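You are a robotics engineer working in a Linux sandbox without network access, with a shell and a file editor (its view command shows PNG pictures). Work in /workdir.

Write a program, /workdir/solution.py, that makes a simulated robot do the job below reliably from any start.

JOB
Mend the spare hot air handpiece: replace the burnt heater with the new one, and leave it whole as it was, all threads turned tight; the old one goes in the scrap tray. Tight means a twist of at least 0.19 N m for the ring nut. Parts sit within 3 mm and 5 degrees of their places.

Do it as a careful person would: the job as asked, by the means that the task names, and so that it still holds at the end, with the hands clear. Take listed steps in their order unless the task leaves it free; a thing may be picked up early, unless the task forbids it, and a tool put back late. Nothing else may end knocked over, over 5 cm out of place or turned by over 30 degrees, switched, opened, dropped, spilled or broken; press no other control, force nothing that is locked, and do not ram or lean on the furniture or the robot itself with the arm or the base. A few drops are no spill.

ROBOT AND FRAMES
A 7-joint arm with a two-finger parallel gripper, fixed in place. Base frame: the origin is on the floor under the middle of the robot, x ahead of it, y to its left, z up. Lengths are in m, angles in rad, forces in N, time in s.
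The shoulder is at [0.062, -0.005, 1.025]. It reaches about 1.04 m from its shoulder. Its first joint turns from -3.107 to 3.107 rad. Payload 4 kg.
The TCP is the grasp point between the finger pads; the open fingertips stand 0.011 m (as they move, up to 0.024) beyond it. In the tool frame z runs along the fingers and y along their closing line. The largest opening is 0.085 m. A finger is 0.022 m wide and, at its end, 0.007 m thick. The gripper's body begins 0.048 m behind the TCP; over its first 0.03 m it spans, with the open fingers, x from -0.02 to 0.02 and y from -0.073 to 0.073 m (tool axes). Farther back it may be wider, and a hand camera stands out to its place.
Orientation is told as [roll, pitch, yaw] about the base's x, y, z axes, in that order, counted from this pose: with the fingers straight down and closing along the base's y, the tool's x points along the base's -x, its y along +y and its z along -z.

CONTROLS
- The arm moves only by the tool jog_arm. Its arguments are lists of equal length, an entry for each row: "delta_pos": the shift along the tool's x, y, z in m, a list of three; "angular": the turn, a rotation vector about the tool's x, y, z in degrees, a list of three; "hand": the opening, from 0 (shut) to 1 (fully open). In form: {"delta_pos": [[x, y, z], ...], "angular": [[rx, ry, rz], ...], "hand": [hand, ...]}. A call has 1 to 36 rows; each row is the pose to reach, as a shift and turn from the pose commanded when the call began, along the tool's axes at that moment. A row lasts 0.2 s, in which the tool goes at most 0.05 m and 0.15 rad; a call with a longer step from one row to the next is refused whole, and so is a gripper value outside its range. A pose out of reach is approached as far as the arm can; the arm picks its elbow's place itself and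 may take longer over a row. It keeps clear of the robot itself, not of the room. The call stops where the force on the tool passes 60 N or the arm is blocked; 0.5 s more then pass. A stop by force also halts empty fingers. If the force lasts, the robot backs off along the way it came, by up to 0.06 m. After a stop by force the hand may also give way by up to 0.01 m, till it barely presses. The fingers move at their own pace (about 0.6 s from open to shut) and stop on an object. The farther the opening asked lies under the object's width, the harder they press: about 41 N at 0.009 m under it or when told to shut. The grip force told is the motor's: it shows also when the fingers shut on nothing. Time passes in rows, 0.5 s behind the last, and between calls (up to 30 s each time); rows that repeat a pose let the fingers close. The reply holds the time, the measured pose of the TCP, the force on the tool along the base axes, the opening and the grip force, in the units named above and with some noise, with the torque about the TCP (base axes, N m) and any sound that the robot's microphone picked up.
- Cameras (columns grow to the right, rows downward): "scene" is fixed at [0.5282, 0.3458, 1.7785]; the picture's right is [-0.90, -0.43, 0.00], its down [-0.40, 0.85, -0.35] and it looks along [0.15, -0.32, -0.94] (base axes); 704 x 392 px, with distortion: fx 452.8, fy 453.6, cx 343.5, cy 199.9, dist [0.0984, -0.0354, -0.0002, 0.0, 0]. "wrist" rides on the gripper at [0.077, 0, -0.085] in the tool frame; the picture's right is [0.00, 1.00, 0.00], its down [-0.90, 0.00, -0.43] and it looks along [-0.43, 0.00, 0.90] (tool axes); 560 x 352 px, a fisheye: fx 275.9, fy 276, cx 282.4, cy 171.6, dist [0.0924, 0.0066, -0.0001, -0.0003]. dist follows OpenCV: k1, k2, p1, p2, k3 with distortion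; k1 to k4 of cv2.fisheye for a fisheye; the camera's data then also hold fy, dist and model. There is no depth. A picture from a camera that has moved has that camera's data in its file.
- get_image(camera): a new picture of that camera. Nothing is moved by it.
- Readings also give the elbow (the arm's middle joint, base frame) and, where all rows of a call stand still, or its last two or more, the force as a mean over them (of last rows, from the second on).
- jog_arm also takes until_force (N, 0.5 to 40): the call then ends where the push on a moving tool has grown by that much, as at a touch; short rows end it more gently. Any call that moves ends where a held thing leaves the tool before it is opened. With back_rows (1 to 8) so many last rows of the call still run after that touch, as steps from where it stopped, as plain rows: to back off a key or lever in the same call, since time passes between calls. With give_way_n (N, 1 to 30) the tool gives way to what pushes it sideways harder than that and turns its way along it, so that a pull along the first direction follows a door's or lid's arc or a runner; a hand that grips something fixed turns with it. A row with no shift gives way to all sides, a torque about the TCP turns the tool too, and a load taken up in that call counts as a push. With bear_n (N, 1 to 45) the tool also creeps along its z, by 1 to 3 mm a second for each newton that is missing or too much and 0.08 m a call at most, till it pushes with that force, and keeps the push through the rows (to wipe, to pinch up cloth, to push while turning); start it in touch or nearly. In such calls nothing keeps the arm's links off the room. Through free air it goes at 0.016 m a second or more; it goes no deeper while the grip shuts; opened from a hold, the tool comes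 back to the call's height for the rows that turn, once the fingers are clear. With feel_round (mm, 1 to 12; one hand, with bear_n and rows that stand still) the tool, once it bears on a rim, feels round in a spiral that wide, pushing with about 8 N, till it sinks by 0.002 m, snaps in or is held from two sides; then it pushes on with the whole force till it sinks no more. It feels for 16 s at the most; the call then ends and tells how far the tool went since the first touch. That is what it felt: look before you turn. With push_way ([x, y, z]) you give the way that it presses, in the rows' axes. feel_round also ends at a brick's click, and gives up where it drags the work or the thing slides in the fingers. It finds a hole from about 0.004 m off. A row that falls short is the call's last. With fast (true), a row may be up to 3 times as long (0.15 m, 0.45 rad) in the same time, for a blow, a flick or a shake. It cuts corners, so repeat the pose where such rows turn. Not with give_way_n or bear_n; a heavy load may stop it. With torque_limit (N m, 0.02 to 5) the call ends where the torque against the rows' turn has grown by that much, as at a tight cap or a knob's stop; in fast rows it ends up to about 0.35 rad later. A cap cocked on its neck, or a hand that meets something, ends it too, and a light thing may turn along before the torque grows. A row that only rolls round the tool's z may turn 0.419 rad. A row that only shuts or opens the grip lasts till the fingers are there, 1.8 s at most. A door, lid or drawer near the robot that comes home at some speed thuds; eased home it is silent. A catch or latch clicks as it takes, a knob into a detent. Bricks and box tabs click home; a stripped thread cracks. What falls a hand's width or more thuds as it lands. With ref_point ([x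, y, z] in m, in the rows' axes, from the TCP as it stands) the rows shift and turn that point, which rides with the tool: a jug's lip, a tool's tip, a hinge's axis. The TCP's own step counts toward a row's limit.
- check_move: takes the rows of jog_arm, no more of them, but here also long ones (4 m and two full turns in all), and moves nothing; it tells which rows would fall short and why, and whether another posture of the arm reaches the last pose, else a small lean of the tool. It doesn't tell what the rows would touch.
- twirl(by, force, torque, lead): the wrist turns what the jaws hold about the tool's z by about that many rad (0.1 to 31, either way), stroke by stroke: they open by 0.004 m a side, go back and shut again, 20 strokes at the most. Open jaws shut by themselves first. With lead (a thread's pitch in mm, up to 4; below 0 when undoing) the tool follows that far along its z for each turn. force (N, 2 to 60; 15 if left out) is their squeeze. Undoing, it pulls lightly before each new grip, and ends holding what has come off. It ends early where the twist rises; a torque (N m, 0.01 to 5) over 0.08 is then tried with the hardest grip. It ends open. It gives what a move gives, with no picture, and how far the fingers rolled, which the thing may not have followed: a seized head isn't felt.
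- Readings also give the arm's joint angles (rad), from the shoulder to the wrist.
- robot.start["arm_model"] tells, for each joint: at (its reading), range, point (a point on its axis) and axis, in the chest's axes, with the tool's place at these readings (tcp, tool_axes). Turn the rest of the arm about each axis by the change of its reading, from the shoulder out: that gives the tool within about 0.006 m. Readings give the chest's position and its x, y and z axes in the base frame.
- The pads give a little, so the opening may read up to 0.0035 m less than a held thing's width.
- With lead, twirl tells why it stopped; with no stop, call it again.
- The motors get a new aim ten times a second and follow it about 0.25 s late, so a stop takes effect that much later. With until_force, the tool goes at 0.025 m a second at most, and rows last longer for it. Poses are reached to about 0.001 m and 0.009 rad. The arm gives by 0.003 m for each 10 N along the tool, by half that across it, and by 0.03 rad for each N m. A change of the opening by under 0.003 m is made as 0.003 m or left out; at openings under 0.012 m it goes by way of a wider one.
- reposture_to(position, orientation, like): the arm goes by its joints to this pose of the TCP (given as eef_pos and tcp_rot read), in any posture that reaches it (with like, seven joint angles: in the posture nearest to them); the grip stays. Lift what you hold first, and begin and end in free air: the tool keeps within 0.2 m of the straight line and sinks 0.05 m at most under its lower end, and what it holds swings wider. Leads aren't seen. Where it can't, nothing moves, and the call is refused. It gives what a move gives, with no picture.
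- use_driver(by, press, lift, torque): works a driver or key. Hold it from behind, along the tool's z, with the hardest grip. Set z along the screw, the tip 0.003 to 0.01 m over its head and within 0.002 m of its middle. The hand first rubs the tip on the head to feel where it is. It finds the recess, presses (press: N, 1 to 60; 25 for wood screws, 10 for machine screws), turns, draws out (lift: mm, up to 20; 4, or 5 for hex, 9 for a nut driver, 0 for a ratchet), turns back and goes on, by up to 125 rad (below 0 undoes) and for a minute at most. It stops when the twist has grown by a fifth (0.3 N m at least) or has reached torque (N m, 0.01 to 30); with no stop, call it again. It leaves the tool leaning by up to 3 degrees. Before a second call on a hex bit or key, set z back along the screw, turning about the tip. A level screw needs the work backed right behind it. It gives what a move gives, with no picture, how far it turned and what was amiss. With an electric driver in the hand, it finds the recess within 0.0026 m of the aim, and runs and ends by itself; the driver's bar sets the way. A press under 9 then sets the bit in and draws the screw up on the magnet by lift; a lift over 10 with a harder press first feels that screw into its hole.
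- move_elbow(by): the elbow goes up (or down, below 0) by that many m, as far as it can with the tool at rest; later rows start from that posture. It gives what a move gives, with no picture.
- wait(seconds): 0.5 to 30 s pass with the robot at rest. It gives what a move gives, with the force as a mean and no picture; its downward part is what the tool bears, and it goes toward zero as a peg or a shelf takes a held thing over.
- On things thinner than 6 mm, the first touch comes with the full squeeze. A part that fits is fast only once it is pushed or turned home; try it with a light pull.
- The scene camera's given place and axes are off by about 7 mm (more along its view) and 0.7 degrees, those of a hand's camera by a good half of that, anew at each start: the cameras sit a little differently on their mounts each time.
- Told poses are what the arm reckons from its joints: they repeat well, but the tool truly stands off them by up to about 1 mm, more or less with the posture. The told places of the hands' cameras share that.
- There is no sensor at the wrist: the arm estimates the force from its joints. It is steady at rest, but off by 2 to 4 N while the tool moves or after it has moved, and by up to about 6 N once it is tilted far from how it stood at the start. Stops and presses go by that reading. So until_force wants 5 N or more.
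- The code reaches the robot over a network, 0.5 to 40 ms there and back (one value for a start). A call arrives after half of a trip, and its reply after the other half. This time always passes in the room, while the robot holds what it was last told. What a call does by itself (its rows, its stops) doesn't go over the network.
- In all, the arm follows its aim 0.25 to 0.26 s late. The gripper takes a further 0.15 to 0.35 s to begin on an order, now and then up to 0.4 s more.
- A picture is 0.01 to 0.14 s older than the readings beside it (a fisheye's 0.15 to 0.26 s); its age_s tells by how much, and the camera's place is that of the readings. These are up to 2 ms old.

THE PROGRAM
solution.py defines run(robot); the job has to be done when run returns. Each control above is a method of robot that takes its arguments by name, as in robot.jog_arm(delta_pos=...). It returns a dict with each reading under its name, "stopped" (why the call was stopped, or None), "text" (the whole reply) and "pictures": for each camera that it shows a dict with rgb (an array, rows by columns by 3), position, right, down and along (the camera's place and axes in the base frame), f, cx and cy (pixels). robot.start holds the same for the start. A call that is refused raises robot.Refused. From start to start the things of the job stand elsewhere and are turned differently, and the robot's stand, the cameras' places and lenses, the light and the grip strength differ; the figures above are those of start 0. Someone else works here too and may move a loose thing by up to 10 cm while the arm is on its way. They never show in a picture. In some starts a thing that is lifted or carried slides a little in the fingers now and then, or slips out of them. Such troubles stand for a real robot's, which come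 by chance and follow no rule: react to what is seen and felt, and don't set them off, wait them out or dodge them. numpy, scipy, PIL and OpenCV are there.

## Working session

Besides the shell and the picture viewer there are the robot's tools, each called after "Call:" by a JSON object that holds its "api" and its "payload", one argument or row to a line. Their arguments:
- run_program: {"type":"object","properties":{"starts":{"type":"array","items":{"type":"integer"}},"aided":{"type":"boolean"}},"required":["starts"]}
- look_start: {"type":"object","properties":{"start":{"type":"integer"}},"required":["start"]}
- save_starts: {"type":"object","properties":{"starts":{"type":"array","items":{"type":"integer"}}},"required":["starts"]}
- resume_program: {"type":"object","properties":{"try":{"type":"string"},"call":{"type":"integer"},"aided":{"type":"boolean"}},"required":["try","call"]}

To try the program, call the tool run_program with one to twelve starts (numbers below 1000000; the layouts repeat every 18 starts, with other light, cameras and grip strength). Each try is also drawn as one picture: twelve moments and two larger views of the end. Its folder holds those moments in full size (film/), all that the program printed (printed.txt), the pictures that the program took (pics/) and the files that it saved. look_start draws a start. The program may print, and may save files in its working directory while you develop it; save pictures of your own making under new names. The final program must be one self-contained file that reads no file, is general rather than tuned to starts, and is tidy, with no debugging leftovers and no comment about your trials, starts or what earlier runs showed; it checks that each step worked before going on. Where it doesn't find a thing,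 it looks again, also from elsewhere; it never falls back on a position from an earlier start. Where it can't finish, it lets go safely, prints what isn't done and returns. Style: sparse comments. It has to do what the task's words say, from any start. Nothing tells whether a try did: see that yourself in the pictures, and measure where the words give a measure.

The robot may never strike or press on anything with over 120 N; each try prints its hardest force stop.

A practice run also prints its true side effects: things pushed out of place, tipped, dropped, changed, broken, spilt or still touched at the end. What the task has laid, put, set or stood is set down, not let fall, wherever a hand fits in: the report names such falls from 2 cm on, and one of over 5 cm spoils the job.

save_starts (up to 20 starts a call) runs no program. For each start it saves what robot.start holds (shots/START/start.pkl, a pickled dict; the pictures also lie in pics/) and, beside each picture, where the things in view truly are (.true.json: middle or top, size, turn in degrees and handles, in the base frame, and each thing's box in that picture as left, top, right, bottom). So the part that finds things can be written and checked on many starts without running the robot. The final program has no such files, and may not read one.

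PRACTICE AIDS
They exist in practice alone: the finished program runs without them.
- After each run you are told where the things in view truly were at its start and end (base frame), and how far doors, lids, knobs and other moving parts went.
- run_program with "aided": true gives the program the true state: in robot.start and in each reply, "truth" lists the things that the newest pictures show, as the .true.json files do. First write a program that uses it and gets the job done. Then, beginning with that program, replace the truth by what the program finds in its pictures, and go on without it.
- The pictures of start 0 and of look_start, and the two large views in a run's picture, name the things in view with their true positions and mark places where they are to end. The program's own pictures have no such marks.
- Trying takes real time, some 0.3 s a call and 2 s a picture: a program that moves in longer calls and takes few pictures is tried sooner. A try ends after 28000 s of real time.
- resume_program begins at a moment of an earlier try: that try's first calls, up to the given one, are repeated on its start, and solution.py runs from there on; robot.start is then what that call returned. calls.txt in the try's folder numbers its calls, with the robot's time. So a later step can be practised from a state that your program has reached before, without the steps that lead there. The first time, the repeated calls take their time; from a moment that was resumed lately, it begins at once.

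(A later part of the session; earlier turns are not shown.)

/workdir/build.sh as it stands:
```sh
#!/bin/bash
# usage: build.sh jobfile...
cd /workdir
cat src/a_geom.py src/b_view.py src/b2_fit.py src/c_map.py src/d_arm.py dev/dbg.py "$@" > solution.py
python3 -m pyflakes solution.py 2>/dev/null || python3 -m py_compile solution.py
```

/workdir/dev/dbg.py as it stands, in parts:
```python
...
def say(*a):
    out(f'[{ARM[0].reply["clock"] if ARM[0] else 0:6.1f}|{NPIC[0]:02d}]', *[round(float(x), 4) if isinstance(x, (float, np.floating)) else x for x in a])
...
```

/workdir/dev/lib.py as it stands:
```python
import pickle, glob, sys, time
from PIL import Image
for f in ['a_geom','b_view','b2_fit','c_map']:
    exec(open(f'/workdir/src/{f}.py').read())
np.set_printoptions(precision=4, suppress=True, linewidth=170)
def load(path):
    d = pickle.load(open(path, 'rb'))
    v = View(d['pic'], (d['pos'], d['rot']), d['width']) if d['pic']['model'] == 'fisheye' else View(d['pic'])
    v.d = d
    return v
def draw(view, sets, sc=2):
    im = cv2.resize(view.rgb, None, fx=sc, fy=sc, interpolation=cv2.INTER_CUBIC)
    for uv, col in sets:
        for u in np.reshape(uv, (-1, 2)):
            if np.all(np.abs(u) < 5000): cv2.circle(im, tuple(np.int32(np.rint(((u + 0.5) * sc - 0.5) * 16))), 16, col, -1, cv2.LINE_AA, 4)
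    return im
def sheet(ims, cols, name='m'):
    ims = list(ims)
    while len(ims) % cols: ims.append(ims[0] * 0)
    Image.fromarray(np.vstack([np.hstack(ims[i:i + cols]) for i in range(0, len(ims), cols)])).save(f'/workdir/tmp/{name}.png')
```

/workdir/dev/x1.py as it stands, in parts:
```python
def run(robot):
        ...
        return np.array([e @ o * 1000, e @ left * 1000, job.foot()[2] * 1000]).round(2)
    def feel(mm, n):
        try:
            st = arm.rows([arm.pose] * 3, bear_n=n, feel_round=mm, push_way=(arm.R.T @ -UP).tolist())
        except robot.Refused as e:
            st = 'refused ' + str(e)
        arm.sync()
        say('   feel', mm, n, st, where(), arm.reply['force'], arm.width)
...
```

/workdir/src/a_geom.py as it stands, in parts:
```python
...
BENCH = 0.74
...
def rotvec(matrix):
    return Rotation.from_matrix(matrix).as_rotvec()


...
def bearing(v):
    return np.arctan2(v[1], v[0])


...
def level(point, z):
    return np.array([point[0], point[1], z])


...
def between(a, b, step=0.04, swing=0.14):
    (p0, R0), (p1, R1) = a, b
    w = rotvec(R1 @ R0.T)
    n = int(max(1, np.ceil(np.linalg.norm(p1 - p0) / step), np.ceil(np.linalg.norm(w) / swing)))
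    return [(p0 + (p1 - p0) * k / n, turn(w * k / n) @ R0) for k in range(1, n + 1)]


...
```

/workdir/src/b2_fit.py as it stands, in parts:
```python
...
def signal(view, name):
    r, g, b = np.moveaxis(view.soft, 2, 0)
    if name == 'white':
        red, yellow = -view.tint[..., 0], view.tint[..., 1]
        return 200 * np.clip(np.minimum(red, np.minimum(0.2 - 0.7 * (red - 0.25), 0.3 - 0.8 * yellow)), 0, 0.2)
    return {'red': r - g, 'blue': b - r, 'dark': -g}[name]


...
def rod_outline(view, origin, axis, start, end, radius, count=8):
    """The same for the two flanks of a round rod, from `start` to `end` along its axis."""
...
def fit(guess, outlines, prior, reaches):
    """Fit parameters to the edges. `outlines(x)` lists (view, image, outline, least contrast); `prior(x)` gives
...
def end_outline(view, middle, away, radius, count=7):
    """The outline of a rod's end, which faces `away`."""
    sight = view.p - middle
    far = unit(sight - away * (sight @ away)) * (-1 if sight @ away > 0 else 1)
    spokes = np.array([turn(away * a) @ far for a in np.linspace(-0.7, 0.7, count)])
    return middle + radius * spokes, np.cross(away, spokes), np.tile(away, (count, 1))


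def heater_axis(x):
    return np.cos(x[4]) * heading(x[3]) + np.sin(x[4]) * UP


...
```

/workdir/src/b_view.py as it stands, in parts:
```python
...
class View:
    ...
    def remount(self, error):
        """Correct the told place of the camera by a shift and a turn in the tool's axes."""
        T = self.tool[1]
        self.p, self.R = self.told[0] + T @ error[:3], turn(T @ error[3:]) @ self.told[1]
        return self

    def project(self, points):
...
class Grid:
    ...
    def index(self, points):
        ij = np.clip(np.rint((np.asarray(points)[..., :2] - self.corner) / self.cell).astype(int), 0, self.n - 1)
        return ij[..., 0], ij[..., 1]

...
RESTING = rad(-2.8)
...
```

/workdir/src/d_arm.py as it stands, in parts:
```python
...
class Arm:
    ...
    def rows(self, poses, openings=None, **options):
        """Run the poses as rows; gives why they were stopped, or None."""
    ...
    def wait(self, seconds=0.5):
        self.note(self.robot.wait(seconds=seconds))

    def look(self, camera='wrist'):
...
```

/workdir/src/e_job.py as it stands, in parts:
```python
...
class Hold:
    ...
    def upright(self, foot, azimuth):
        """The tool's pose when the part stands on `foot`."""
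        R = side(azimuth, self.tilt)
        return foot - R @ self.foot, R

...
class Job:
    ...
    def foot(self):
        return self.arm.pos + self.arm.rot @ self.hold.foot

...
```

```bash
cd /workdir; cut -c1-420 runs/021_start2/log.txt
```

```text
[ 356.8|00] TRY 0 0 [ -0.56   0.57 933.89]
[ 362.7|00]   lower True [  0.09   0.05 846.19] [-0.9, 1.2, 1.7]
[ 363.8|01] steel barrel [0.63, -0.057, 0.896] 0; new heater [0.63, -0.057, 0.88] 0
[ 368.8|01] TRY -2 0 [ -1.95  -0.06 934.19]
[ 371.3|01]   lower True [ -1.75   0.12 931.19] [-0.7, 0.0, 2.6]
   !! 375.5 the tool went since the first touch: [0.0013, 0.0017, -0.0087] [0.6297, -0.0535, 0.9964] 0.024
   !! 375.5 stopped in row 3: it sank and bears again, or is held from two sides; the commanded pose is now the measured one [0.6297, -0.0535, 0.9964] 0.024
[ 375.5|01]    feel 3 8 stopped in row 3: it sank and bears again, or is held from two sides; the commanded pose is now the measured one [ -1.01  -1.26 922.11] [0.3, 0.3, 1.4] 0.024
[ 382.1|01]   lower True [ -0.88  -1.   858.9 ] [-1.4, 0.2, 0.4]
   !! 387.5 the tool went since the first touch: [-0.0015, -0.0016, -0.0125] [0.6279, -0.0554, 0.9207] 0.024
   !! 387.5 stopped in row 3: it sank and bears again, or is held from two sides; the commanded pose is now the measured one [0.6279, -0.0554, 0.9207] 0.024
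[ 387.5|01]    feel 3 8 stopped in row 3: it sank and bears again, or is held from two sides; the commanded pose is now the measured one [ -0.9   -0.01 846.36] [-1.2, 0.9, 0.6] 0.024
[ 390.0|01]   lower True [ -0.86   0.12 846.27] [-1.1, 0.7, 2.0]
[ 391.0|02] steel barrel [0.63, -0.058, 0.896] 1; new heater [0.63, -0.057, 0.88] 0
[ 398.1|02] TRY 2 0.5 [  2.26   0.1  933.9 ]
[ 400.6|02]   lower True [  1.55   0.34 931.22] [0.8, -0.1, 0.0]
   !! 404.0 the tool went since the first touch: [-0.0002, -0.0015, 0.0] [0.6261, -0.054, 1.0053] 0.024
   !! 404.0 stopped in row 3: it sank and bears again, or is held from two sides; the commanded pose is now the measured one [0.6261, -0.054, 1.0053] 0.024
[ 404.0|02]    feel 3 8 stopped in row 3: it sank and bears again, or is held from two sides; the commanded pose is now the measured one [ -0.51   0.76 931.05] [0.6, 0.3, 0.5] 0.024
[ 406.4|02]   lower True [ -0.87   0.64 930.96] [0.7, 1.2, 1.1]
   !! 410.4 the tool went since the first touch: [0.0017, 0.0003, -0.0082] [0.6279, -0.0542, 0.9966] 0.024
   !! 410.4 stopped in row 3: it sank and bears again, or is held from two sides; the commanded pose is now the measured one [0.6279, -0.0542, 0.9966] 0.024
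[ 410.4|02]    feel 3 8 stopped in row 3: it sank and bears again, or is held from two sides; the commanded pose is now the measured one [ -0.73  -0.16 922.3 ] [-0.9, 0.9, 0.3] 0.024
[ 412.8|02]   lower True [ -0.87  -0.16 922.3 ] [-1.1, 0.7, 1.2]
   !! 422.8 the tool went since the first touch: [-0.0016, -0.0004, -0.0758] [0.6263, -0.0547, 0.9208] 0.0243
   !! 422.8 stopped in row 3: it sank and bears again, or is held from two sides; the commanded pose is now the measured one [0.6263, -0.0547, 0.9208] 0.0243
[ 422.8|02]    feel 3 8 stopped in row 3: it sank and bears again, or is held from two sides; the commanded pose is now the measured one [ -0.43   0.55 846.51] [-1.0, 0.9, -0.8] 0.0243
[ 425.2|02]   lower True [ -0.39   0.71 846.52] [-0.5, 0.3, -0.6]
[ 426.2|03] steel barrel [0.629, -0.058, 0.896] 1; new heater [0.63, -0.057, 0.88] 0
[ 433.4|03] TRY 0 -1.5 [ -0.47  -1.06 933.51]
[ 438.9|03]   lower True [ -0.58  -0.58 858.11] [-1.4, 0.3, -0.5]
   !! 447.9 the tool went since the first touch: [-0.0025, -0.0016, 0.0003] [0.6254, -0.0551, 0.921] 0.0243
   !! 447.9 heard: pop [0.6254, -0.0551, 0.921] 0.0243
   !! 447.9 stopped in row 3: it sank and bears again, or is held from two sides; the commanded pose is now the measured one [0.6254, -0.0551, 0.921] 0.0243
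[ 447.9|03]    feel 3 8 stopped in row 3: it sank and bears again, or is held from two sides; the commanded pose is now the measured one [ -0.75   0.33 846.76] [0.3, 2.3, 0.8] 0.0243
[ 450.4|03]   lower True [ -0.52   0.39 846.76] [0.4, 2.3, 1.1]
[ 451.4|04] steel barrel [0.629, -0.058, 0.896] 2; new heater [0.63, -0.057, 0.88] 0
[ 458.5|04] TRY -1.5 1.5 [ -1.98   1.3  932.9 ]
[ 461.4|04]   lower True [ -1.5    1.24 922.29] [-1.7, 0.9, 1.7]
   !! 478.5 the tool went since the first touch: [-0.0015, -0.0006, -0.0001] [0.6259, -0.0561, 0.9965] 0.024
[ 478.5|04]    feel 3 8 None [ -1.82   1.87 922.23] [0.4, 1.6, 6.2] 0.024
   !! 479.5 heard: snap [0.6261, -0.0562, 0.9965] 0.024
[ 480.9|04]   lower True [ -0.87   2.74 922.4 ] [-0.1, 1.8, 0.7]
   !! 498.0 the tool went since the first touch: [-0.0017, -0.0001, -0.0001] [0.6236, -0.0557, 0.9964] 0.024
   !! 498.0 heard: pop [0.6236, -0.0557, 0.9964] 0.024
[ 498.0|04]    feel 3 8 None [ -0.5    3.66 922.14] [-0.2, 1.7, 7.9] 0.024
   !! 499.1 heard: snap [0.6237, -0.0552, 0.9965] 0.0243
   !! 499.8 heard: pop [0.6232, -0.0561, 0.9967] 0.0243
[ 500.5|04]   lower True [ -0.04   4.64 922.62] [-1.5, 1.4, 2.7]
   !! 517.4 the tool went since the first touch: [-0.0013, 0.0004, 0.001] [0.6219, -0.0558, 0.9976] 0.0243
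[ 517.4|04]    feel 3 8 None [  0.5    5.59 923.32] [-1.4, 1.8, 7.4] 0.0243
[ 519.8|04]   lower True [  2.27   6.45 922.91] [-1.2, 1.1, 1.9]
   !! 536.9 the tool went since the first touch: [-0.0022, 0.0008, 0.0007] [0.6193, -0.0542, 0.9976] 0.0243
[ 536.9|04]    feel 3 8 None [  2.94   6.81 923.34] [-1.0, 2.2, 8.0] 0.0243
[ 537.9|05] steel barrel [0.622, -0.058, 0.973] 1; new heater [0.628, -0.057, 0.881] 4
[ 544.5|05] TRY 3 0 [  3.16  -0.59 934.48]
[ 546.9|05]   lower True [  2.15  -0.16 932.11] [0.0, 2.0, 0.9]
   !! 564.0 the tool went since the first touch: [-0.0022, -0.0016, -0.0005] [0.6241, -0.0534, 1.0059] 0.024
[ 564.0|05]    feel 3 8 None [  1.45   2.19 931.63] [-0.2, -0.8, 7.2] 0.024
   !! 565.0 heard: snap [0.6239, -0.0535, 1.0051] 0.024
[ 566.5|05]   lower True [  2.54   2.37 931.19] [0.7, -1.4, 0.7]
   !! 569.5 the tool went since the first touch: [0.0004, -0.0014, -0.0088] [0.6246, -0.0543, 0.996] 0.024
   !! 569.5 heard: pop [0.6246, -0.0543, 0.996] 0.024
   !! 569.5 stopped in row 3: it sank and bears again, or is held from two sides; the commanded pose is now the measured one [0.6246, -0.0543, 0.996] 0.024
[ 569.5|05]    feel 3 8 stopped in row 3: it sank and bears again, or is held from two sides; the commanded pose is now the measured one [  0.77   2.05 921.71] [-0.5, -0.6, -0.3] 0.024
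[ 571.9|05]   lower True [  0.56   1.77 921.7 ] [-0.8, -0.1, 0.7]
   !! 589.0 the tool went since the first touch: [0.0019, 0.002, -0.0001] [0.6269, -0.0528, 0.996] 0.024
[ 589.0|05]    feel 3 8 None [ -0.04  -0.66 921.77] [-0.8, -0.8, 5.6] 0.024
[ 593.1|05]   lower True [  1.93  -1.25 920.22] [-1.0, 1.0, 1.3]
   !! 600.9 the tool went since the first touch: [0.0011, 0.0006, -0.0609] [0.6276, -0.0514, 0.9331] 0.024
   !! 600.9 stopped in row 3: it sank and bears again, or is held from two sides; the commanded pose is now the measured one [0.6276, -0.0514, 0.9331] 0.024
[ 600.9|05]    feel 3 8 stopped in row 3: it sank and bears again, or is held from two sides; the commanded pose is now the measured one [  1.79  -2.57 858.82] [-1.1, 1.0, 1.3] 0.024
[ 601.9|06] steel barrel [0.631, -0.055, 0.909] 1; new heater [0.63, -0.057, 0.88] 0
[ 606.9|07] mica sleeve [0.631, -0.057, 0.913] 2; steel barrel [0.63, -0.058, 0.99] 1; new heater [0.63, -0.057, 0.88] 0
```

```bash
cd /workdir && python3 - <<'EOF'
s=open('/workdir/dev/x1.py').read()
head=s[:s.index("    def feel(")]
body='''
    def err():
        e = job.foot() - (arm.p + arm.R @ hold.foot); t = arm.pos - arm.p
        w = rotvec(arm.rot @ arm.R.T)
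        return np.array([e @ o, e @ left, e[2]]).round(5) * 1000, np.array([t @ o, t @ left, t[2]]).round(5) * 1000, np.degrees([w @ o, w @ left, w[2]]).round(2)
    def go(a, b, z, **k):
        arm.rows(between(arm.pose, hold.upright(level(job.middle + 0.001 * (a * o + b * left), z), job.work), 0.008), **k)
        say(a, b, z, k, *err(), arm.q)
    for rep in range(2):
        go(0, 0, 0.965)
        for z in (0.96, 0.955, 0.95, 0.945, 0.94): go(0, 0, z)
        go(0, 0, 0.94); go(0, 0, 0.94)
        arm.wait(2); say('wait', *err())
    for rep in range(2):
        go(0, 0, 0.965)
        for z in (0.955, 0.945, 0.94): go(0, 0, z, until_force=5)
    for a in (0.3, 0.6, 0.9, 1.2, 0.9, 0.6, 0.3, 0): go(a, 0, 0.94)
    for b in (0.3, 0.6, 0.9, 1.2, 0.9, 0.6, 0.3, 0): go(0, b, 0.94)
    for rep in range(4):
        go(0, 0, 0.944); go(0, 0, 0.94)
'''
open('/workdir/dev/x2.py','w').write(head+body)
EOF
./build.sh src/e_job.py dev/x2.py
```

```text
(no output)
```

Call:
{"api": "resume_program", "payload": {
  "try": "020_start2",
  "call": 225
}}

```text
start 2: the program ran to its end; ended at 395 s after 50 calls; force stops 0; side effects: hw barrel is still touched; picture: runs/022_start2/film.png
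truly, at the start (base frame, m): steel barrel middle [0.63, -0.057, 0.896], turned -135.0 degrees; heat guard middle [0.63, -0.057, 0.879], turned -135.0 degrees; new heater middle [0.667, 0.019, 0.749], turned 49.0 degrees; ring nut middle [0.63, -0.057, 0.849], turned -135.0 degrees; air nozzle middle [0.63, -0.057, 0.953], turned -135.0 degrees; scrap top [0.659, 0.164, 0.744], turned -118.0 degrees
truly, at the end (base frame, m): steel barrel middle [0.631, -0.058, 0.991], turned -135.0 degrees; heat guard middle [0.631, -0.058, 0.974], turned -90.0 degrees; ring nut middle [0.632, -0.057, 0.943], turned -90.0 degrees; air nozzle middle [0.631, -0.058, 1.048], turned -135.0 degrees; burnt heater middle [0.673, 0.152, 0.754], turned 152.0 degrees; scrap top [0.661, 0.164, 0.744], turned -118.0 degrees; leaflet middle [0.816, -0.202, 0.873], turned -126.0 degrees; heater stand middle [0.786, 0.07, 0.748], turned -135.0 degrees; scrap tray middle [0.661, 0.164, 0.755], turned -118.0 degrees
```

```bash
cd /workdir; cut -c1-200 runs/022_start2/log.txt
```

```text
[ 354.0|00] 0 0 0.965 {} [ 0.68 -0.89  0.3 ] [ 0.68 -0.63  0.3 ] [-0.18  0.    0.35] [ 0.524  0.714  0.082  1.773 -1.667 -1.354  0.667]
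[ 354.7|00] 0 0 0.96 {} [ 0.22 -0.72 -0.39] [ 0.37 -0.57 -0.4 ] [-0.1   0.11  0.3 ] [ 0.524  0.726  0.084  1.777 -1.663 -1.354  0.653]
[ 355.4|00] 0 0 0.955 {} [ 0.27 -0.63  0.31] [ 0.41 -0.48  0.3 ] [-0.1   0.11  0.3 ] [ 0.524  0.735  0.084  1.778 -1.662 -1.353  0.641]
[ 356.1|00] 0 0 0.95 {} [ 0.   -0.48 -0.19] [ 0.15 -0.34 -0.2 ] [-0.09  0.11  0.36] [ 0.524  0.745  0.086  1.782 -1.66  -1.351  0.628]
[ 356.8|00] 0 0 0.945 {} [ 0.13 -0.76  0.01] [ 0.28 -0.52  0.  ] [-0.16  0.12  0.41] [ 0.524  0.756  0.086  1.784 -1.658 -1.349  0.616]
[ 357.5|00] 0 0 0.94 {} [ 0.   -0.49  0.11] [ 0.15 -0.34  0.1 ] [-0.1   0.11  0.36] [ 0.524  0.764  0.086  1.785 -1.656 -1.347  0.606]
[ 358.2|00] 0 0 0.94 {} [ 0.15 -0.54  0.4 ] [ 0.15 -0.34  0.4 ] [-0.14  0.    0.36] [ 0.524  0.764  0.086  1.785 -1.658 -1.347  0.606]
[ 358.9|00] 0 0 0.94 {} [ 0.15 -0.54  0.3 ] [ 0.15 -0.34  0.3 ] [-0.14  0.    0.36] [ 0.524  0.764  0.086  1.785 -1.658 -1.347  0.606]
[ 361.4|00] wait [ 0.15 -0.54  0.3 ] [ 0.15 -0.34  0.3 ] [-0.14  0.    0.36]
[ 362.7|00] 0 0 0.965 {} [-0.01 -0.27  0.4 ] [-0.01 -0.02  0.4 ] [-0.18  0.    0.35] [ 0.524  0.714  0.086  1.775 -1.667 -1.353  0.667]
[ 363.4|00] 0 0 0.96 {} [-0.12 -0.36 -0.19] [ 0.03 -0.15 -0.2 ] [-0.14  0.11  0.41] [ 0.525  0.726  0.087  1.778 -1.665 -1.351  0.651]
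[ 364.1|00] 0 0 0.955 {} [-0.32 -0.71  0.11] [-0.17 -0.5   0.1 ] [-0.14  0.11  0.41] [ 0.525  0.735  0.087  1.78  -1.662 -1.349  0.641]
[ 364.8|00] 0 0 0.95 {} [-0.16 -0.16  0.01] [-0.01 -0.02  0.  ] [-0.09  0.11  0.36] [ 0.525  0.744  0.087  1.782 -1.662 -1.347  0.628]
[ 365.6|00] 0 0 0.945 {} [-0.49 -0.6  -0.29] [-0.34 -0.4  -0.3 ] [-0.14  0.12  0.3 ] [ 0.525  0.754  0.089  1.784 -1.658 -1.346  0.614]
[ 366.2|00] 0 0 0.94 {} [-0.45 -0.75  0.11] [-0.3  -0.54  0.1 ] [-0.14  0.11  0.41] [ 0.525  0.764  0.089  1.785 -1.656 -1.344  0.604]
[ 367.0|00] 0 0 0.94 {} [-0.38 -0.75 -0.09] [-0.3  -0.54 -0.1 ] [-0.14  0.06  0.41] [ 0.525  0.764  0.089  1.785 -1.658 -1.344  0.604]
[ 367.7|00] 0 0 0.94 {} [-0.39 -0.69 -0.1 ] [-0.39 -0.49 -0.1 ] [-0.14  0.    0.3 ] [ 0.525  0.764  0.089  1.785 -1.658 -1.344  0.604]
[ 370.2|00] wait [-0.39 -0.69 -0.1 ] [-0.39 -0.49 -0.1 ] [-0.14  0.    0.3 ]
[ 371.5|00] 0 0 0.965 {} [-0.59 -0.29  0.3 ] [-0.59 -0.03  0.3 ] [-0.18  0.    0.35] [ 0.525  0.714  0.089  1.775 -1.667 -1.351  0.665]
[ 372.4|00] 0 0 0.955 {'until_force': 5} [-0.61 -0.22  0.41] [-0.46  0.01  0.4 ] [-0.16  0.12  0.36] [ 0.525  0.733  0.091  1.78  -1.663 -1.347  0.641]
[ 373.3|00] 0 0 0.945 {'until_force': 5} [-0.13 -0.55  0.01] [ 0.02 -0.37  0.  ] [-0.12  0.11  0.3 ] [ 0.513  0.754  0.07   1.784 -1.653 -1.358  0.616]
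[ 374.0|00] 0 0 0.94 {'until_force': 5} [-0.4  -0.59 -0.09] [-0.26 -0.45 -0.1 ] [-0.09  0.11  0.36] [ 0.513  0.764  0.07   1.784 -1.651 -1.356  0.604]
[ 375.3|00] 0 0 0.965 {} [-0.12 -0.69  0.3 ] [-0.12 -0.41  0.3 ] [-0.19  0.    0.41] [ 0.513  0.714  0.07   1.773 -1.662 -1.361  0.665]
[ 376.2|00] 0 0 0.955 {'until_force': 5} [-0.53 -0.47  0.41] [-0.38 -0.27  0.4 ] [-0.14  0.12  0.3 ] [ 0.515  0.735  0.072  1.778 -1.656 -1.36   0.641]
[ 377.1|00] 0 0 0.945 {'until_force': 5} [-0.63 -0.59  0.21] [-0.48 -0.44  0.2 ] [-0.1   0.11  0.3 ] [ 0.515  0.754  0.073  1.782 -1.653 -1.356  0.616]
[ 377.8|00] 0 0 0.94 {'until_force': 5} [-0.45 -0.68  0.31] [-0.3  -0.54  0.3 ] [-0.09  0.11  0.36] [ 0.515  0.764  0.073  1.784 -1.651 -1.354  0.606]
[ 378.5|00] 0.3 0 0.94 {} [-0.6  -0.75  0.6 ] [-0.6  -0.54  0.6 ] [-0.14  0.    0.36] [ 0.515  0.763  0.073  1.784 -1.653 -1.354  0.606]
[ 379.2|00] 0.6 0 0.94 {} [ 0.13 -0.75  0.5 ] [ 0.13 -0.54  0.5 ] [-0.14  0.    0.36] [ 0.517  0.763  0.073  1.784 -1.653 -1.356  0.604]
[ 379.9|00] 0.9 0 0.94 {} [-0.26 -0.7   0.4 ] [-0.26 -0.49  0.4 ] [-0.14  0.    0.41] [ 0.517  0.764  0.073  1.784 -1.653 -1.356  0.606]
[ 380.7|00] 1.2 0 0.94 {} [-0.56 -0.7   0.4 ] [-0.56 -0.49  0.4 ] [-0.14  0.    0.3 ] [ 0.517  0.764  0.073  1.784 -1.653 -1.356  0.606]
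[ 381.4|00] 0.9 0 0.94 {} [-0.26 -0.7   0.4 ] [-0.26 -0.49  0.4 ] [-0.14  0.    0.3 ] [ 0.517  0.763  0.073  1.784 -1.653 -1.356  0.604]
[ 382.1|00] 0.6 0 0.94 {} [ 0.04 -0.7   0.4 ] [ 0.04 -0.49  0.4 ] [-0.14  0.    0.3 ] [ 0.517  0.764  0.073  1.784 -1.653 -1.356  0.604]
[ 382.8|00] 0.3 0 0.94 {} [-0.87 -0.59  0.4 ] [-0.87 -0.39  0.4 ] [-0.14  0.    0.3 ] [ 0.515  0.764  0.073  1.784 -1.653 -1.354  0.604]
[ 383.5|00] 0 0 0.94 {} [-0.34 -0.61  0.3 ] [-0.34 -0.4   0.3 ] [-0.14  0.    0.41] [ 0.515  0.764  0.073  1.784 -1.653 -1.354  0.604]
[ 384.2|00] 0 0.3 0.94 {} [-0.5  -0.86  0.41] [-0.43 -0.65  0.4 ] [-0.14  0.06  0.3 ] [ 0.515  0.764  0.073  1.784 -1.653 -1.354  0.604]
[ 384.9|00] 0 0.6 0.94 {} [-0.46 -0.24  0.11] [-0.39 -0.06  0.1 ] [-0.12  0.06  0.3 ] [ 0.515  0.763  0.073  1.789 -1.651 -1.353  0.602]
[ 385.6|00] 0 0.9 0.94 {} [-0.39 -0.6   0.3 ] [-0.39 -0.36  0.3 ] [-0.16  0.    0.47] [ 0.515  0.763  0.073  1.787 -1.651 -1.354  0.602]
[ 386.3|00] 0 1.2 0.94 {} [-0.39 -0.87  0.2 ] [-0.39 -0.66  0.2 ] [-0.14  0.    0.36] [ 0.515  0.763  0.073  1.787 -1.651 -1.354  0.602]
[ 387.0|00] 0 0.9 0.94 {} [-0.39 -0.57  0.2 ] [-0.39 -0.36  0.2 ] [-0.14  0.    0.36] [ 0.515  0.763  0.073  1.787 -1.651 -1.354  0.602]
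[ 387.7|00] 0 0.6 0.94 {} [-0.39 -0.27  0.2 ] [-0.39 -0.06  0.2 ] [-0.14  0.    0.36] [ 0.515  0.763  0.073  1.787 -1.651 -1.354  0.602]
[ 388.4|00] 0 0.3 0.94 {} [-0.3  -0.02  0.2 ] [-0.3   0.19  0.2 ] [-0.14  0.    0.36] [ 0.515  0.763  0.073  1.787 -1.651 -1.354  0.602]
[ 389.1|00] 0 0 0.94 {} [-0.35 -0.83 -0.2 ] [-0.35 -0.63 -0.2 ] [-0.14  0.    0.36] [ 0.515  0.764  0.073  1.784 -1.653 -1.354  0.604]
[ 389.8|00] 0 0 0.944 {} [-0.57 -0.6   0.1 ] [-0.57 -0.39  0.1 ] [-0.14  0.    0.36] [ 0.515  0.756  0.073  1.782 -1.655 -1.354  0.614]
[ 390.6|00] 0 0 0.94 {} [-0.91 -0.9   0.01] [-0.76 -0.74  0.  ] [-0.1   0.11  0.42] [ 0.515  0.764  0.075  1.784 -1.651 -1.353  0.604]
[ 391.2|00] 0 0 0.944 {} [-0.47 -0.48  0.4 ] [-0.47 -0.22  0.4 ] [-0.19  0.    0.3 ] [ 0.515  0.756  0.073  1.782 -1.655 -1.354  0.614]
[ 392.0|00] 0 0 0.94 {} [-0.76 -0.69  0.21] [-0.61 -0.48  0.2 ] [-0.14  0.11  0.41] [ 0.515  0.764  0.075  1.784 -1.651 -1.353  0.604]
[ 392.7|00] 0 0 0.944 {} [-0.57 -0.65 -0.1 ] [-0.57 -0.39 -0.1 ] [-0.18  0.    0.35] [ 0.515  0.757  0.075  1.782 -1.655 -1.354  0.613]
[ 393.4|00] 0 0 0.94 {} [-0.91 -0.88  0.51] [-0.76 -0.74  0.5 ] [-0.09  0.11  0.36] [ 0.515  0.764  0.075  1.784 -1.653 -1.353  0.606]
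[ 394.1|00] 0 0 0.944 {} [-0.71 -0.89  0.2 ] [-0.71 -0.65  0.2 ] [-0.16  0.    0.36] [ 0.515  0.756  0.075  1.782 -1.655 -1.353  0.614]
[ 394.8|00] 0 0 0.94 {} [-0.81 -0.73  0.51] [-0.66 -0.57  0.5 ] [-0.11  0.11  0.36] [ 0.517  0.764  0.077  1.784 -1.653 -1.353  0.606]
```

```bash
cd /workdir && python3 - <<'EOF'
s=open('/workdir/dev/x2.py').read()
head=s[:s.index("    for rep in range(2):")]
body='''
    go(0, 0, 0.95)
    for b in (0, 0.25, 0.5, 0.75, 1.0, 1.25, 1.5, 1.25, 1.0, 0.75, 0.5, 0.25, 0):
        go(0, b, 0.95); arm.look()
    for a in (0.25, 0.5, 0.75, 1.0, 1.25, 1.5, 0):
        go(a, 0, 0.95); arm.look()
    for k in range(3):
        go(0, 0, 0.97); go(0, 0, 0.95); arm.look()
        go(0, 0, 0.94); go(0, 0, 0.95); arm.look()
'''
open('/workdir/dev/x3.py','w').write(head+body)
EOF
./build.sh src/e_job.py dev/x3.py
```

```text
(no output)
```

Call:
{"api": "resume_program", "payload": {
  "try": "020_start2",
  "call": 225
}}

```text
start 2: the program ran to its end; ended at 407 s after 85 calls; force stops 0; side effects: hw barrel is still touched; picture: runs/023_start2/film.png
truly, at the start (base frame, m): steel barrel middle [0.63, -0.057, 0.896], turned -135.0 degrees; heat guard middle [0.63, -0.057, 0.879], turned -135.0 degrees; new heater middle [0.667, 0.019, 0.749], turned 49.0 degrees; ring nut middle [0.63, -0.057, 0.849], turned -135.0 degrees; air nozzle middle [0.63, -0.057, 0.953], turned -135.0 degrees; scrap top [0.659, 0.164, 0.744], turned -118.0 degrees
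truly, at the end (base frame, m): steel barrel middle [0.63, -0.058, 1.0], turned -135.0 degrees; heat guard middle [0.631, -0.058, 0.983], turned -90.0 degrees; ring nut middle [0.631, -0.057, 0.953], turned -90.0 degrees; air nozzle middle [0.63, -0.058, 1.057], turned -135.0 degrees; burnt heater middle [0.673, 0.152, 0.754], turned 152.0 degrees; scrap top [0.661, 0.164, 0.744], turned -118.0 degrees; leaflet middle [0.816, -0.202, 0.873], turned -126.0 degrees; heater stand middle [0.786, 0.07, 0.748], turned -135.0 degrees; scrap tray middle [0.661, 0.164, 0.755], turned -118.0 degrees
```

```bash
cd /workdir && cat > dev/t2.py <<'EOF'
exec(open('/workdir/dev/lib.py').read())
vs=[load(p) for p in sorted(glob.glob('/workdir/runs/023_start2/*.pkl'))]
cmd=[(0,b) for b in (0, 0.25, 0.5, 0.75, 1.0, 1.25, 1.5, 1.25, 1.0, 0.75, 0.5, 0.25, 0)]+[(a,0) for a in (0.25, 0.5, 0.75, 1.0, 1.25, 1.5, 0)]+[(0,0)]*6
def g(v,box): return cv2.GaussianBlur(cv2.cvtColor(v.rgb,cv2.COLOR_RGB2GRAY).astype(np.float32),(0,0),1.2)[box]
boxes=[np.s_[20:120,190:330], np.s_[40:250,30:150]]
P=np.array([0.80,-0.2,0.93])
for v,c in zip(vs,cmd):
    r=[]
    for b in boxes:
        W=np.eye(2,3,dtype=np.float32)
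        cv2.findTransformECC(g(vs[0],b),g(v,b),W,cv2.MOTION_TRANSLATION,(3,50,1e-6),None,1)
        r+=W[:,2].tolist()
    print(c, np.round(r,2), 'told', (v.project(P)-vs[0].project(P)).round(2))
EOF
python3 dev/t2.py
```

```text
(0, 0) [0. 0. 0. 0.] told [0. 0.]
(0, 0.25) [-0.03  0.02 -0.    0.01] told [-0.02 -0.06]
(0, 0.5) [-0.02  0.   -0.01  0.  ] told [-0.02 -0.06]
(0, 0.75) [-0.78 -0.09 -0.77 -0.05] told [-1.02 -0.03]
(0, 1.0) [-0.75 -0.08 -0.73 -0.07] told [-0.95 -0.08]
(0, 1.25) [-0.78 -0.06 -0.75 -0.05] told [-1.02 -0.03]
(0, 1.5) [-1.47 -0.17 -1.43 -0.14] told [-1.74 -0.31]
(0, 1.25) [-1.49 -0.17 -1.47 -0.14] told [-1.76 -0.3 ]
(0, 1.0) [-0.74 -0.3  -0.83 -0.24] told [-1.03 -0.28]
(0, 0.75) [-0.72 -0.32 -0.84 -0.29] told [-1.04 -0.36]
(0, 0.5) [-0.73 -0.29 -0.83 -0.28] told [-1.05 -0.35]
(0, 0.25) [-0.02  0.27  0.04  0.28] told [-0.12  0.33]
(0, 0) [-0.    0.25  0.03  0.27] told [-0.13  0.27]
(0.25, 0) [-0.02  0.25  0.02  0.28] told [-0.13  0.27]
(0.5, 0) [-0.02  0.24  0.    0.26] told [-0.13  0.27]
(0.75, 0) [-0.01  0.23  0.02  0.26] told [-0.13  0.27]
(1.0, 0) [-0.    0.24  0.03  0.28] told [-0.13  0.27]
(1.25, 0) [ 0.   -0.11  0.3  -0.26] told [ 0.12 -0.31]
(1.5, 0) [ 0.03 -0.12  0.33 -0.25] told [ 0.14 -0.24]
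(0, 0) [-0.07  0.02 -0.15  0.06] told [-0.08  0.06]
(0, 0) [-0.28  0.29 -0.58  0.5 ] told [-0.33  0.43]
(0, 0) [-0.3   0.4  -0.66  0.56] told [-0.37  0.53]
(0, 0) [-0.43  0.53 -0.73  0.8 ] told [-0.52  0.71]
(0, 0) [-0.15  0.33 -0.3   0.41] told [-0.2   0.38]
(0, 0) [-0.13  0.35 -0.27  0.49] told [-0.16  0.38]
(0, 0) [-0.2   0.33 -0.42  0.47] told [-0.27  0.35]
```

```bash
cd /workdir && cat > dev/t3.py <<'EOF'
exec(open('/workdir/dev/lib.py').read())
ims=[]
for s in (1,9,2):
  for n in ('23','25','26'):
    v=load(glob.glob(f'/workdir/runs/020_start{s}/{n}_*.pkl')[0])
    c=np.int32(v.project(np.array(v.d['truth']['new heater']['centre'])))
    x,y=c[0]-70,min(c[1]-105,352-210)
    ims.append(cv2.resize(v.rgb[y:y+210,x:x+140],None,fx=2.2,fy=2.2,interpolation=cv2.INTER_CUBIC))
    print(s,n,v.d['truth']['new heater'])
sheet(ims,5)
EOF
python3 dev/t3.py | cut -c1-250
```

```text
1 23 {'name': 'new heater', 'centre': [0.673, -0.174, 0.749], 'size': [0.021, 0.021, 0.068], 'yaw': 5.0, 'tilt': 93, 'foot_top_z': [0.733, 0.766]}
1 25 {'name': 'new heater', 'centre': [0.672, -0.166, 0.808], 'size': [0.021, 0.021, 0.068], 'yaw': 5.0, 'tilt': 93, 'foot_top_z': [0.792, 0.824]}
1 26 {'name': 'new heater', 'centre': [0.594, -0.092, 0.911], 'size': [0.021, 0.021, 0.068], 'yaw': -122.0, 'tilt': 0, 'foot_top_z': [0.877, 0.945]}
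9 23 {'name': 'new heater', 'centre': [0.761, -0.024, 0.749], 'size': [0.021, 0.021, 0.068], 'yaw': -150.0, 'tilt': 93, 'foot_top_z': [0.735, 0.763]}
9 25 {'name': 'new heater', 'centre': [0.763, -0.027, 0.81], 'size': [0.021, 0.021, 0.068], 'yaw': -150.0, 'tilt': 93, 'foot_top_z': [0.796, 0.824]}
9 26 {'name': 'new heater', 'centre': [0.665, -0.021, 0.915], 'size': [0.021, 0.021, 0.068], 'yaw': 134.0, 'tilt': 0, 'foot_top_z': [0.881, 0.95]}
2 23 {'name': 'new heater', 'centre': [0.667, 0.019, 0.749], 'size': [0.021, 0.021, 0.068], 'yaw': 49.0, 'tilt': 93, 'foot_top_z': [0.733, 0.766]}
2 25 {'name': 'new heater', 'centre': [0.676, 0.017, 0.809], 'size': [0.021, 0.021, 0.068], 'yaw': 49.0, 'tilt': 93, 'foot_top_z': [0.792, 0.825]}
2 26 {'name': 'new heater', 'centre': [0.63, -0.057, 0.916], 'size': [0.021, 0.021, 0.068], 'yaw': -24.0, 'tilt': 0, 'foot_top_z': [0.882, 0.951]}
```

View /workdir/tmp/m.png

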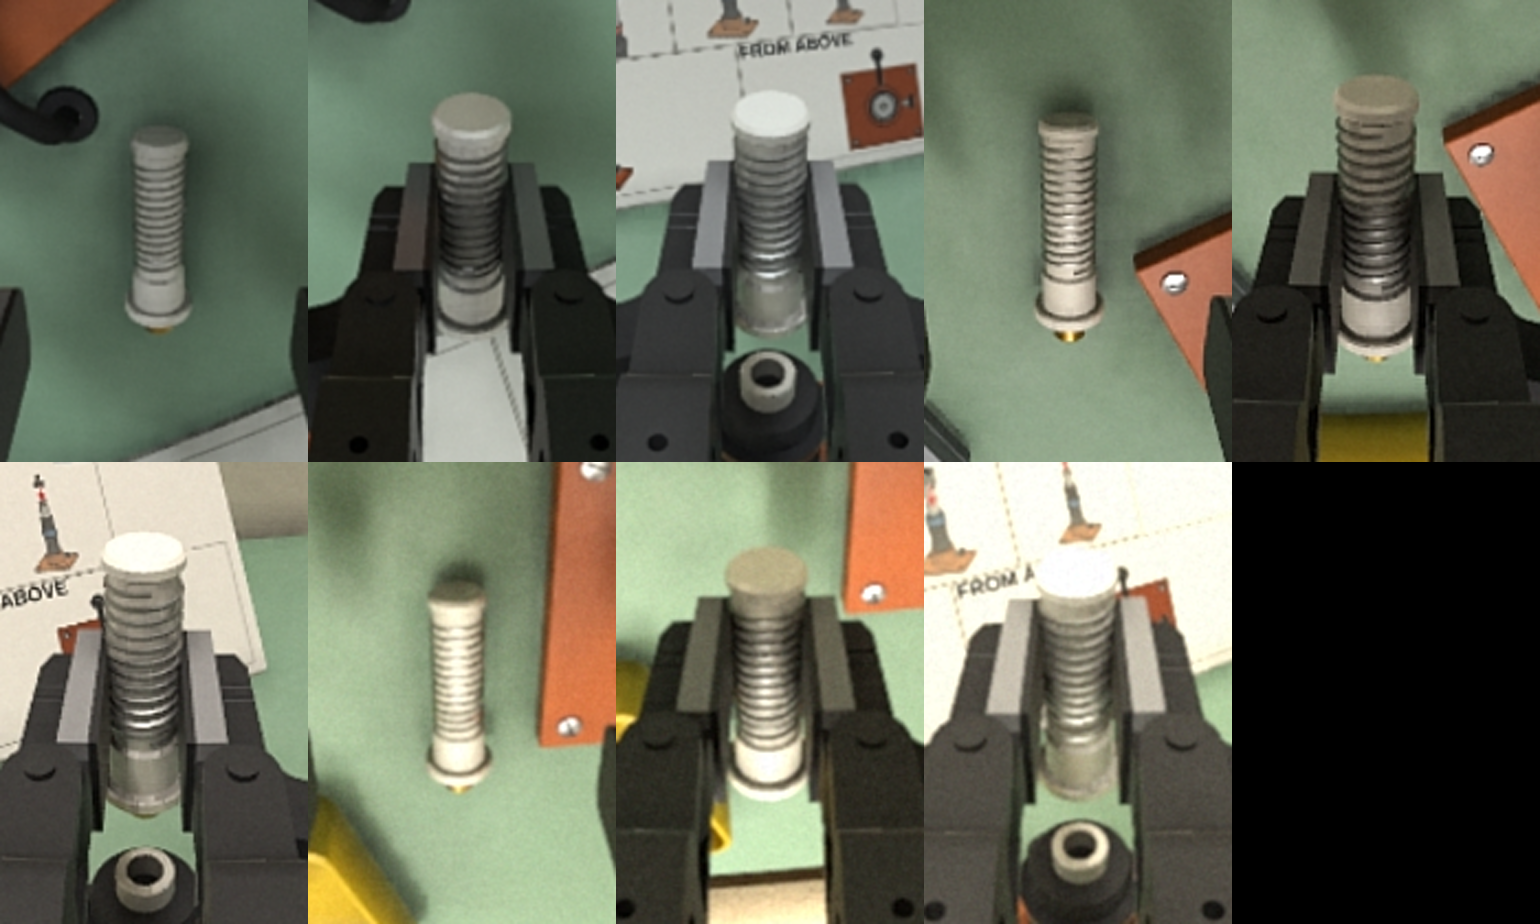

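```bash
cd /workdir && cat > dev/t4.py <<'EOF'
exec(open('/workdir/dev/lib.py').read())
ims=[]
for s,ax in ((1,[-0.114,0.9923,-0.0489]),(9,[0.2809,-0.9585,-0.0485]),(2,[0.6961,-0.7163,-0.0487])):
    vs=[load(glob.glob(f'/workdir/runs/020_start{s}/{n}_*.pkl')[0]) for n in ('22','23')]
    for v in vs: v.remount(v.d['mount'])
    C=np.array(vs[0].d['truth']['new heater']['centre']); ax=np.array(ax)
    images=[signal(v,'white') for v in vs]
    def outlines(x):
        d=heater_axis(x); tip=x[:3]-d*0.034
        return [(v,im,o,2.0) for v,im in zip(vs,images) for o in (
            rod_outline(v,tip,d,0.027,0.060,x[5],12), rod_outline(v,tip,d,0.012,0.018,x[6],3),
            end_outline(v,tip+d*0.068,d,x[7],9), end_outline(v,tip+d*x[9],-d,x[8],9),
            rod_outline(v,tip,d,0.065,0.067,x[7],2), rod_outline(v,tip,d,x[9]+0.001,x[9]+0.002,x[8],2))]
    def prior(x): return np.array([(x[2]-BENCH-0.009)/0.0002,(x[4]-RESTING)/0.004])
    x,sh=fit(np.r_[C,bearing(ax),RESTING,0.0074,0.0082,0.0082,0.0105,0.005],outlines,prior,(5,3,2,2))
    print(s,((x[:3]-C)*1e3).round(1),'along',((x[:3]-C)@ax*1e3).round(1),(x[5:]*1e3).round(2),sh.round(1))
    for v in vs:
        im=draw(v,[(v.project(o[2][0]),(255,0,0)) for o in outlines(x) if o[0] is v],4)
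        c=np.int32(v.project(C)*4); ims.append(im[c[1]-220:c[1]+260,c[0]-110:c[0]+110])
sheet(ims,6)
EOF
python3 dev/t4.py
```

```text
1 [-0.3 -0.1  0. ] along -0.1 [ 7.42  8.93  8.22 11.    7.11] [1.  0.7 1.  0.8 1.  1.  1.  0.7 1.  0.8 1.  1. ]
9 [0.7 1.3 0. ] along -1.0 [ 7.15  8.72  8.04 10.7   6.36] [1.  1.  0.8 0.9 1.  1.  1.  1.  1.  0.9 1.  1. ]
2 [-0.3  0.4  0. ] along -0.5 [ 7.32  8.61  7.94 10.46  5.29] [1.  0.8 1.  0.7 1.  1.  1.  0.8 0.7 0.6 1.  1. ]
```

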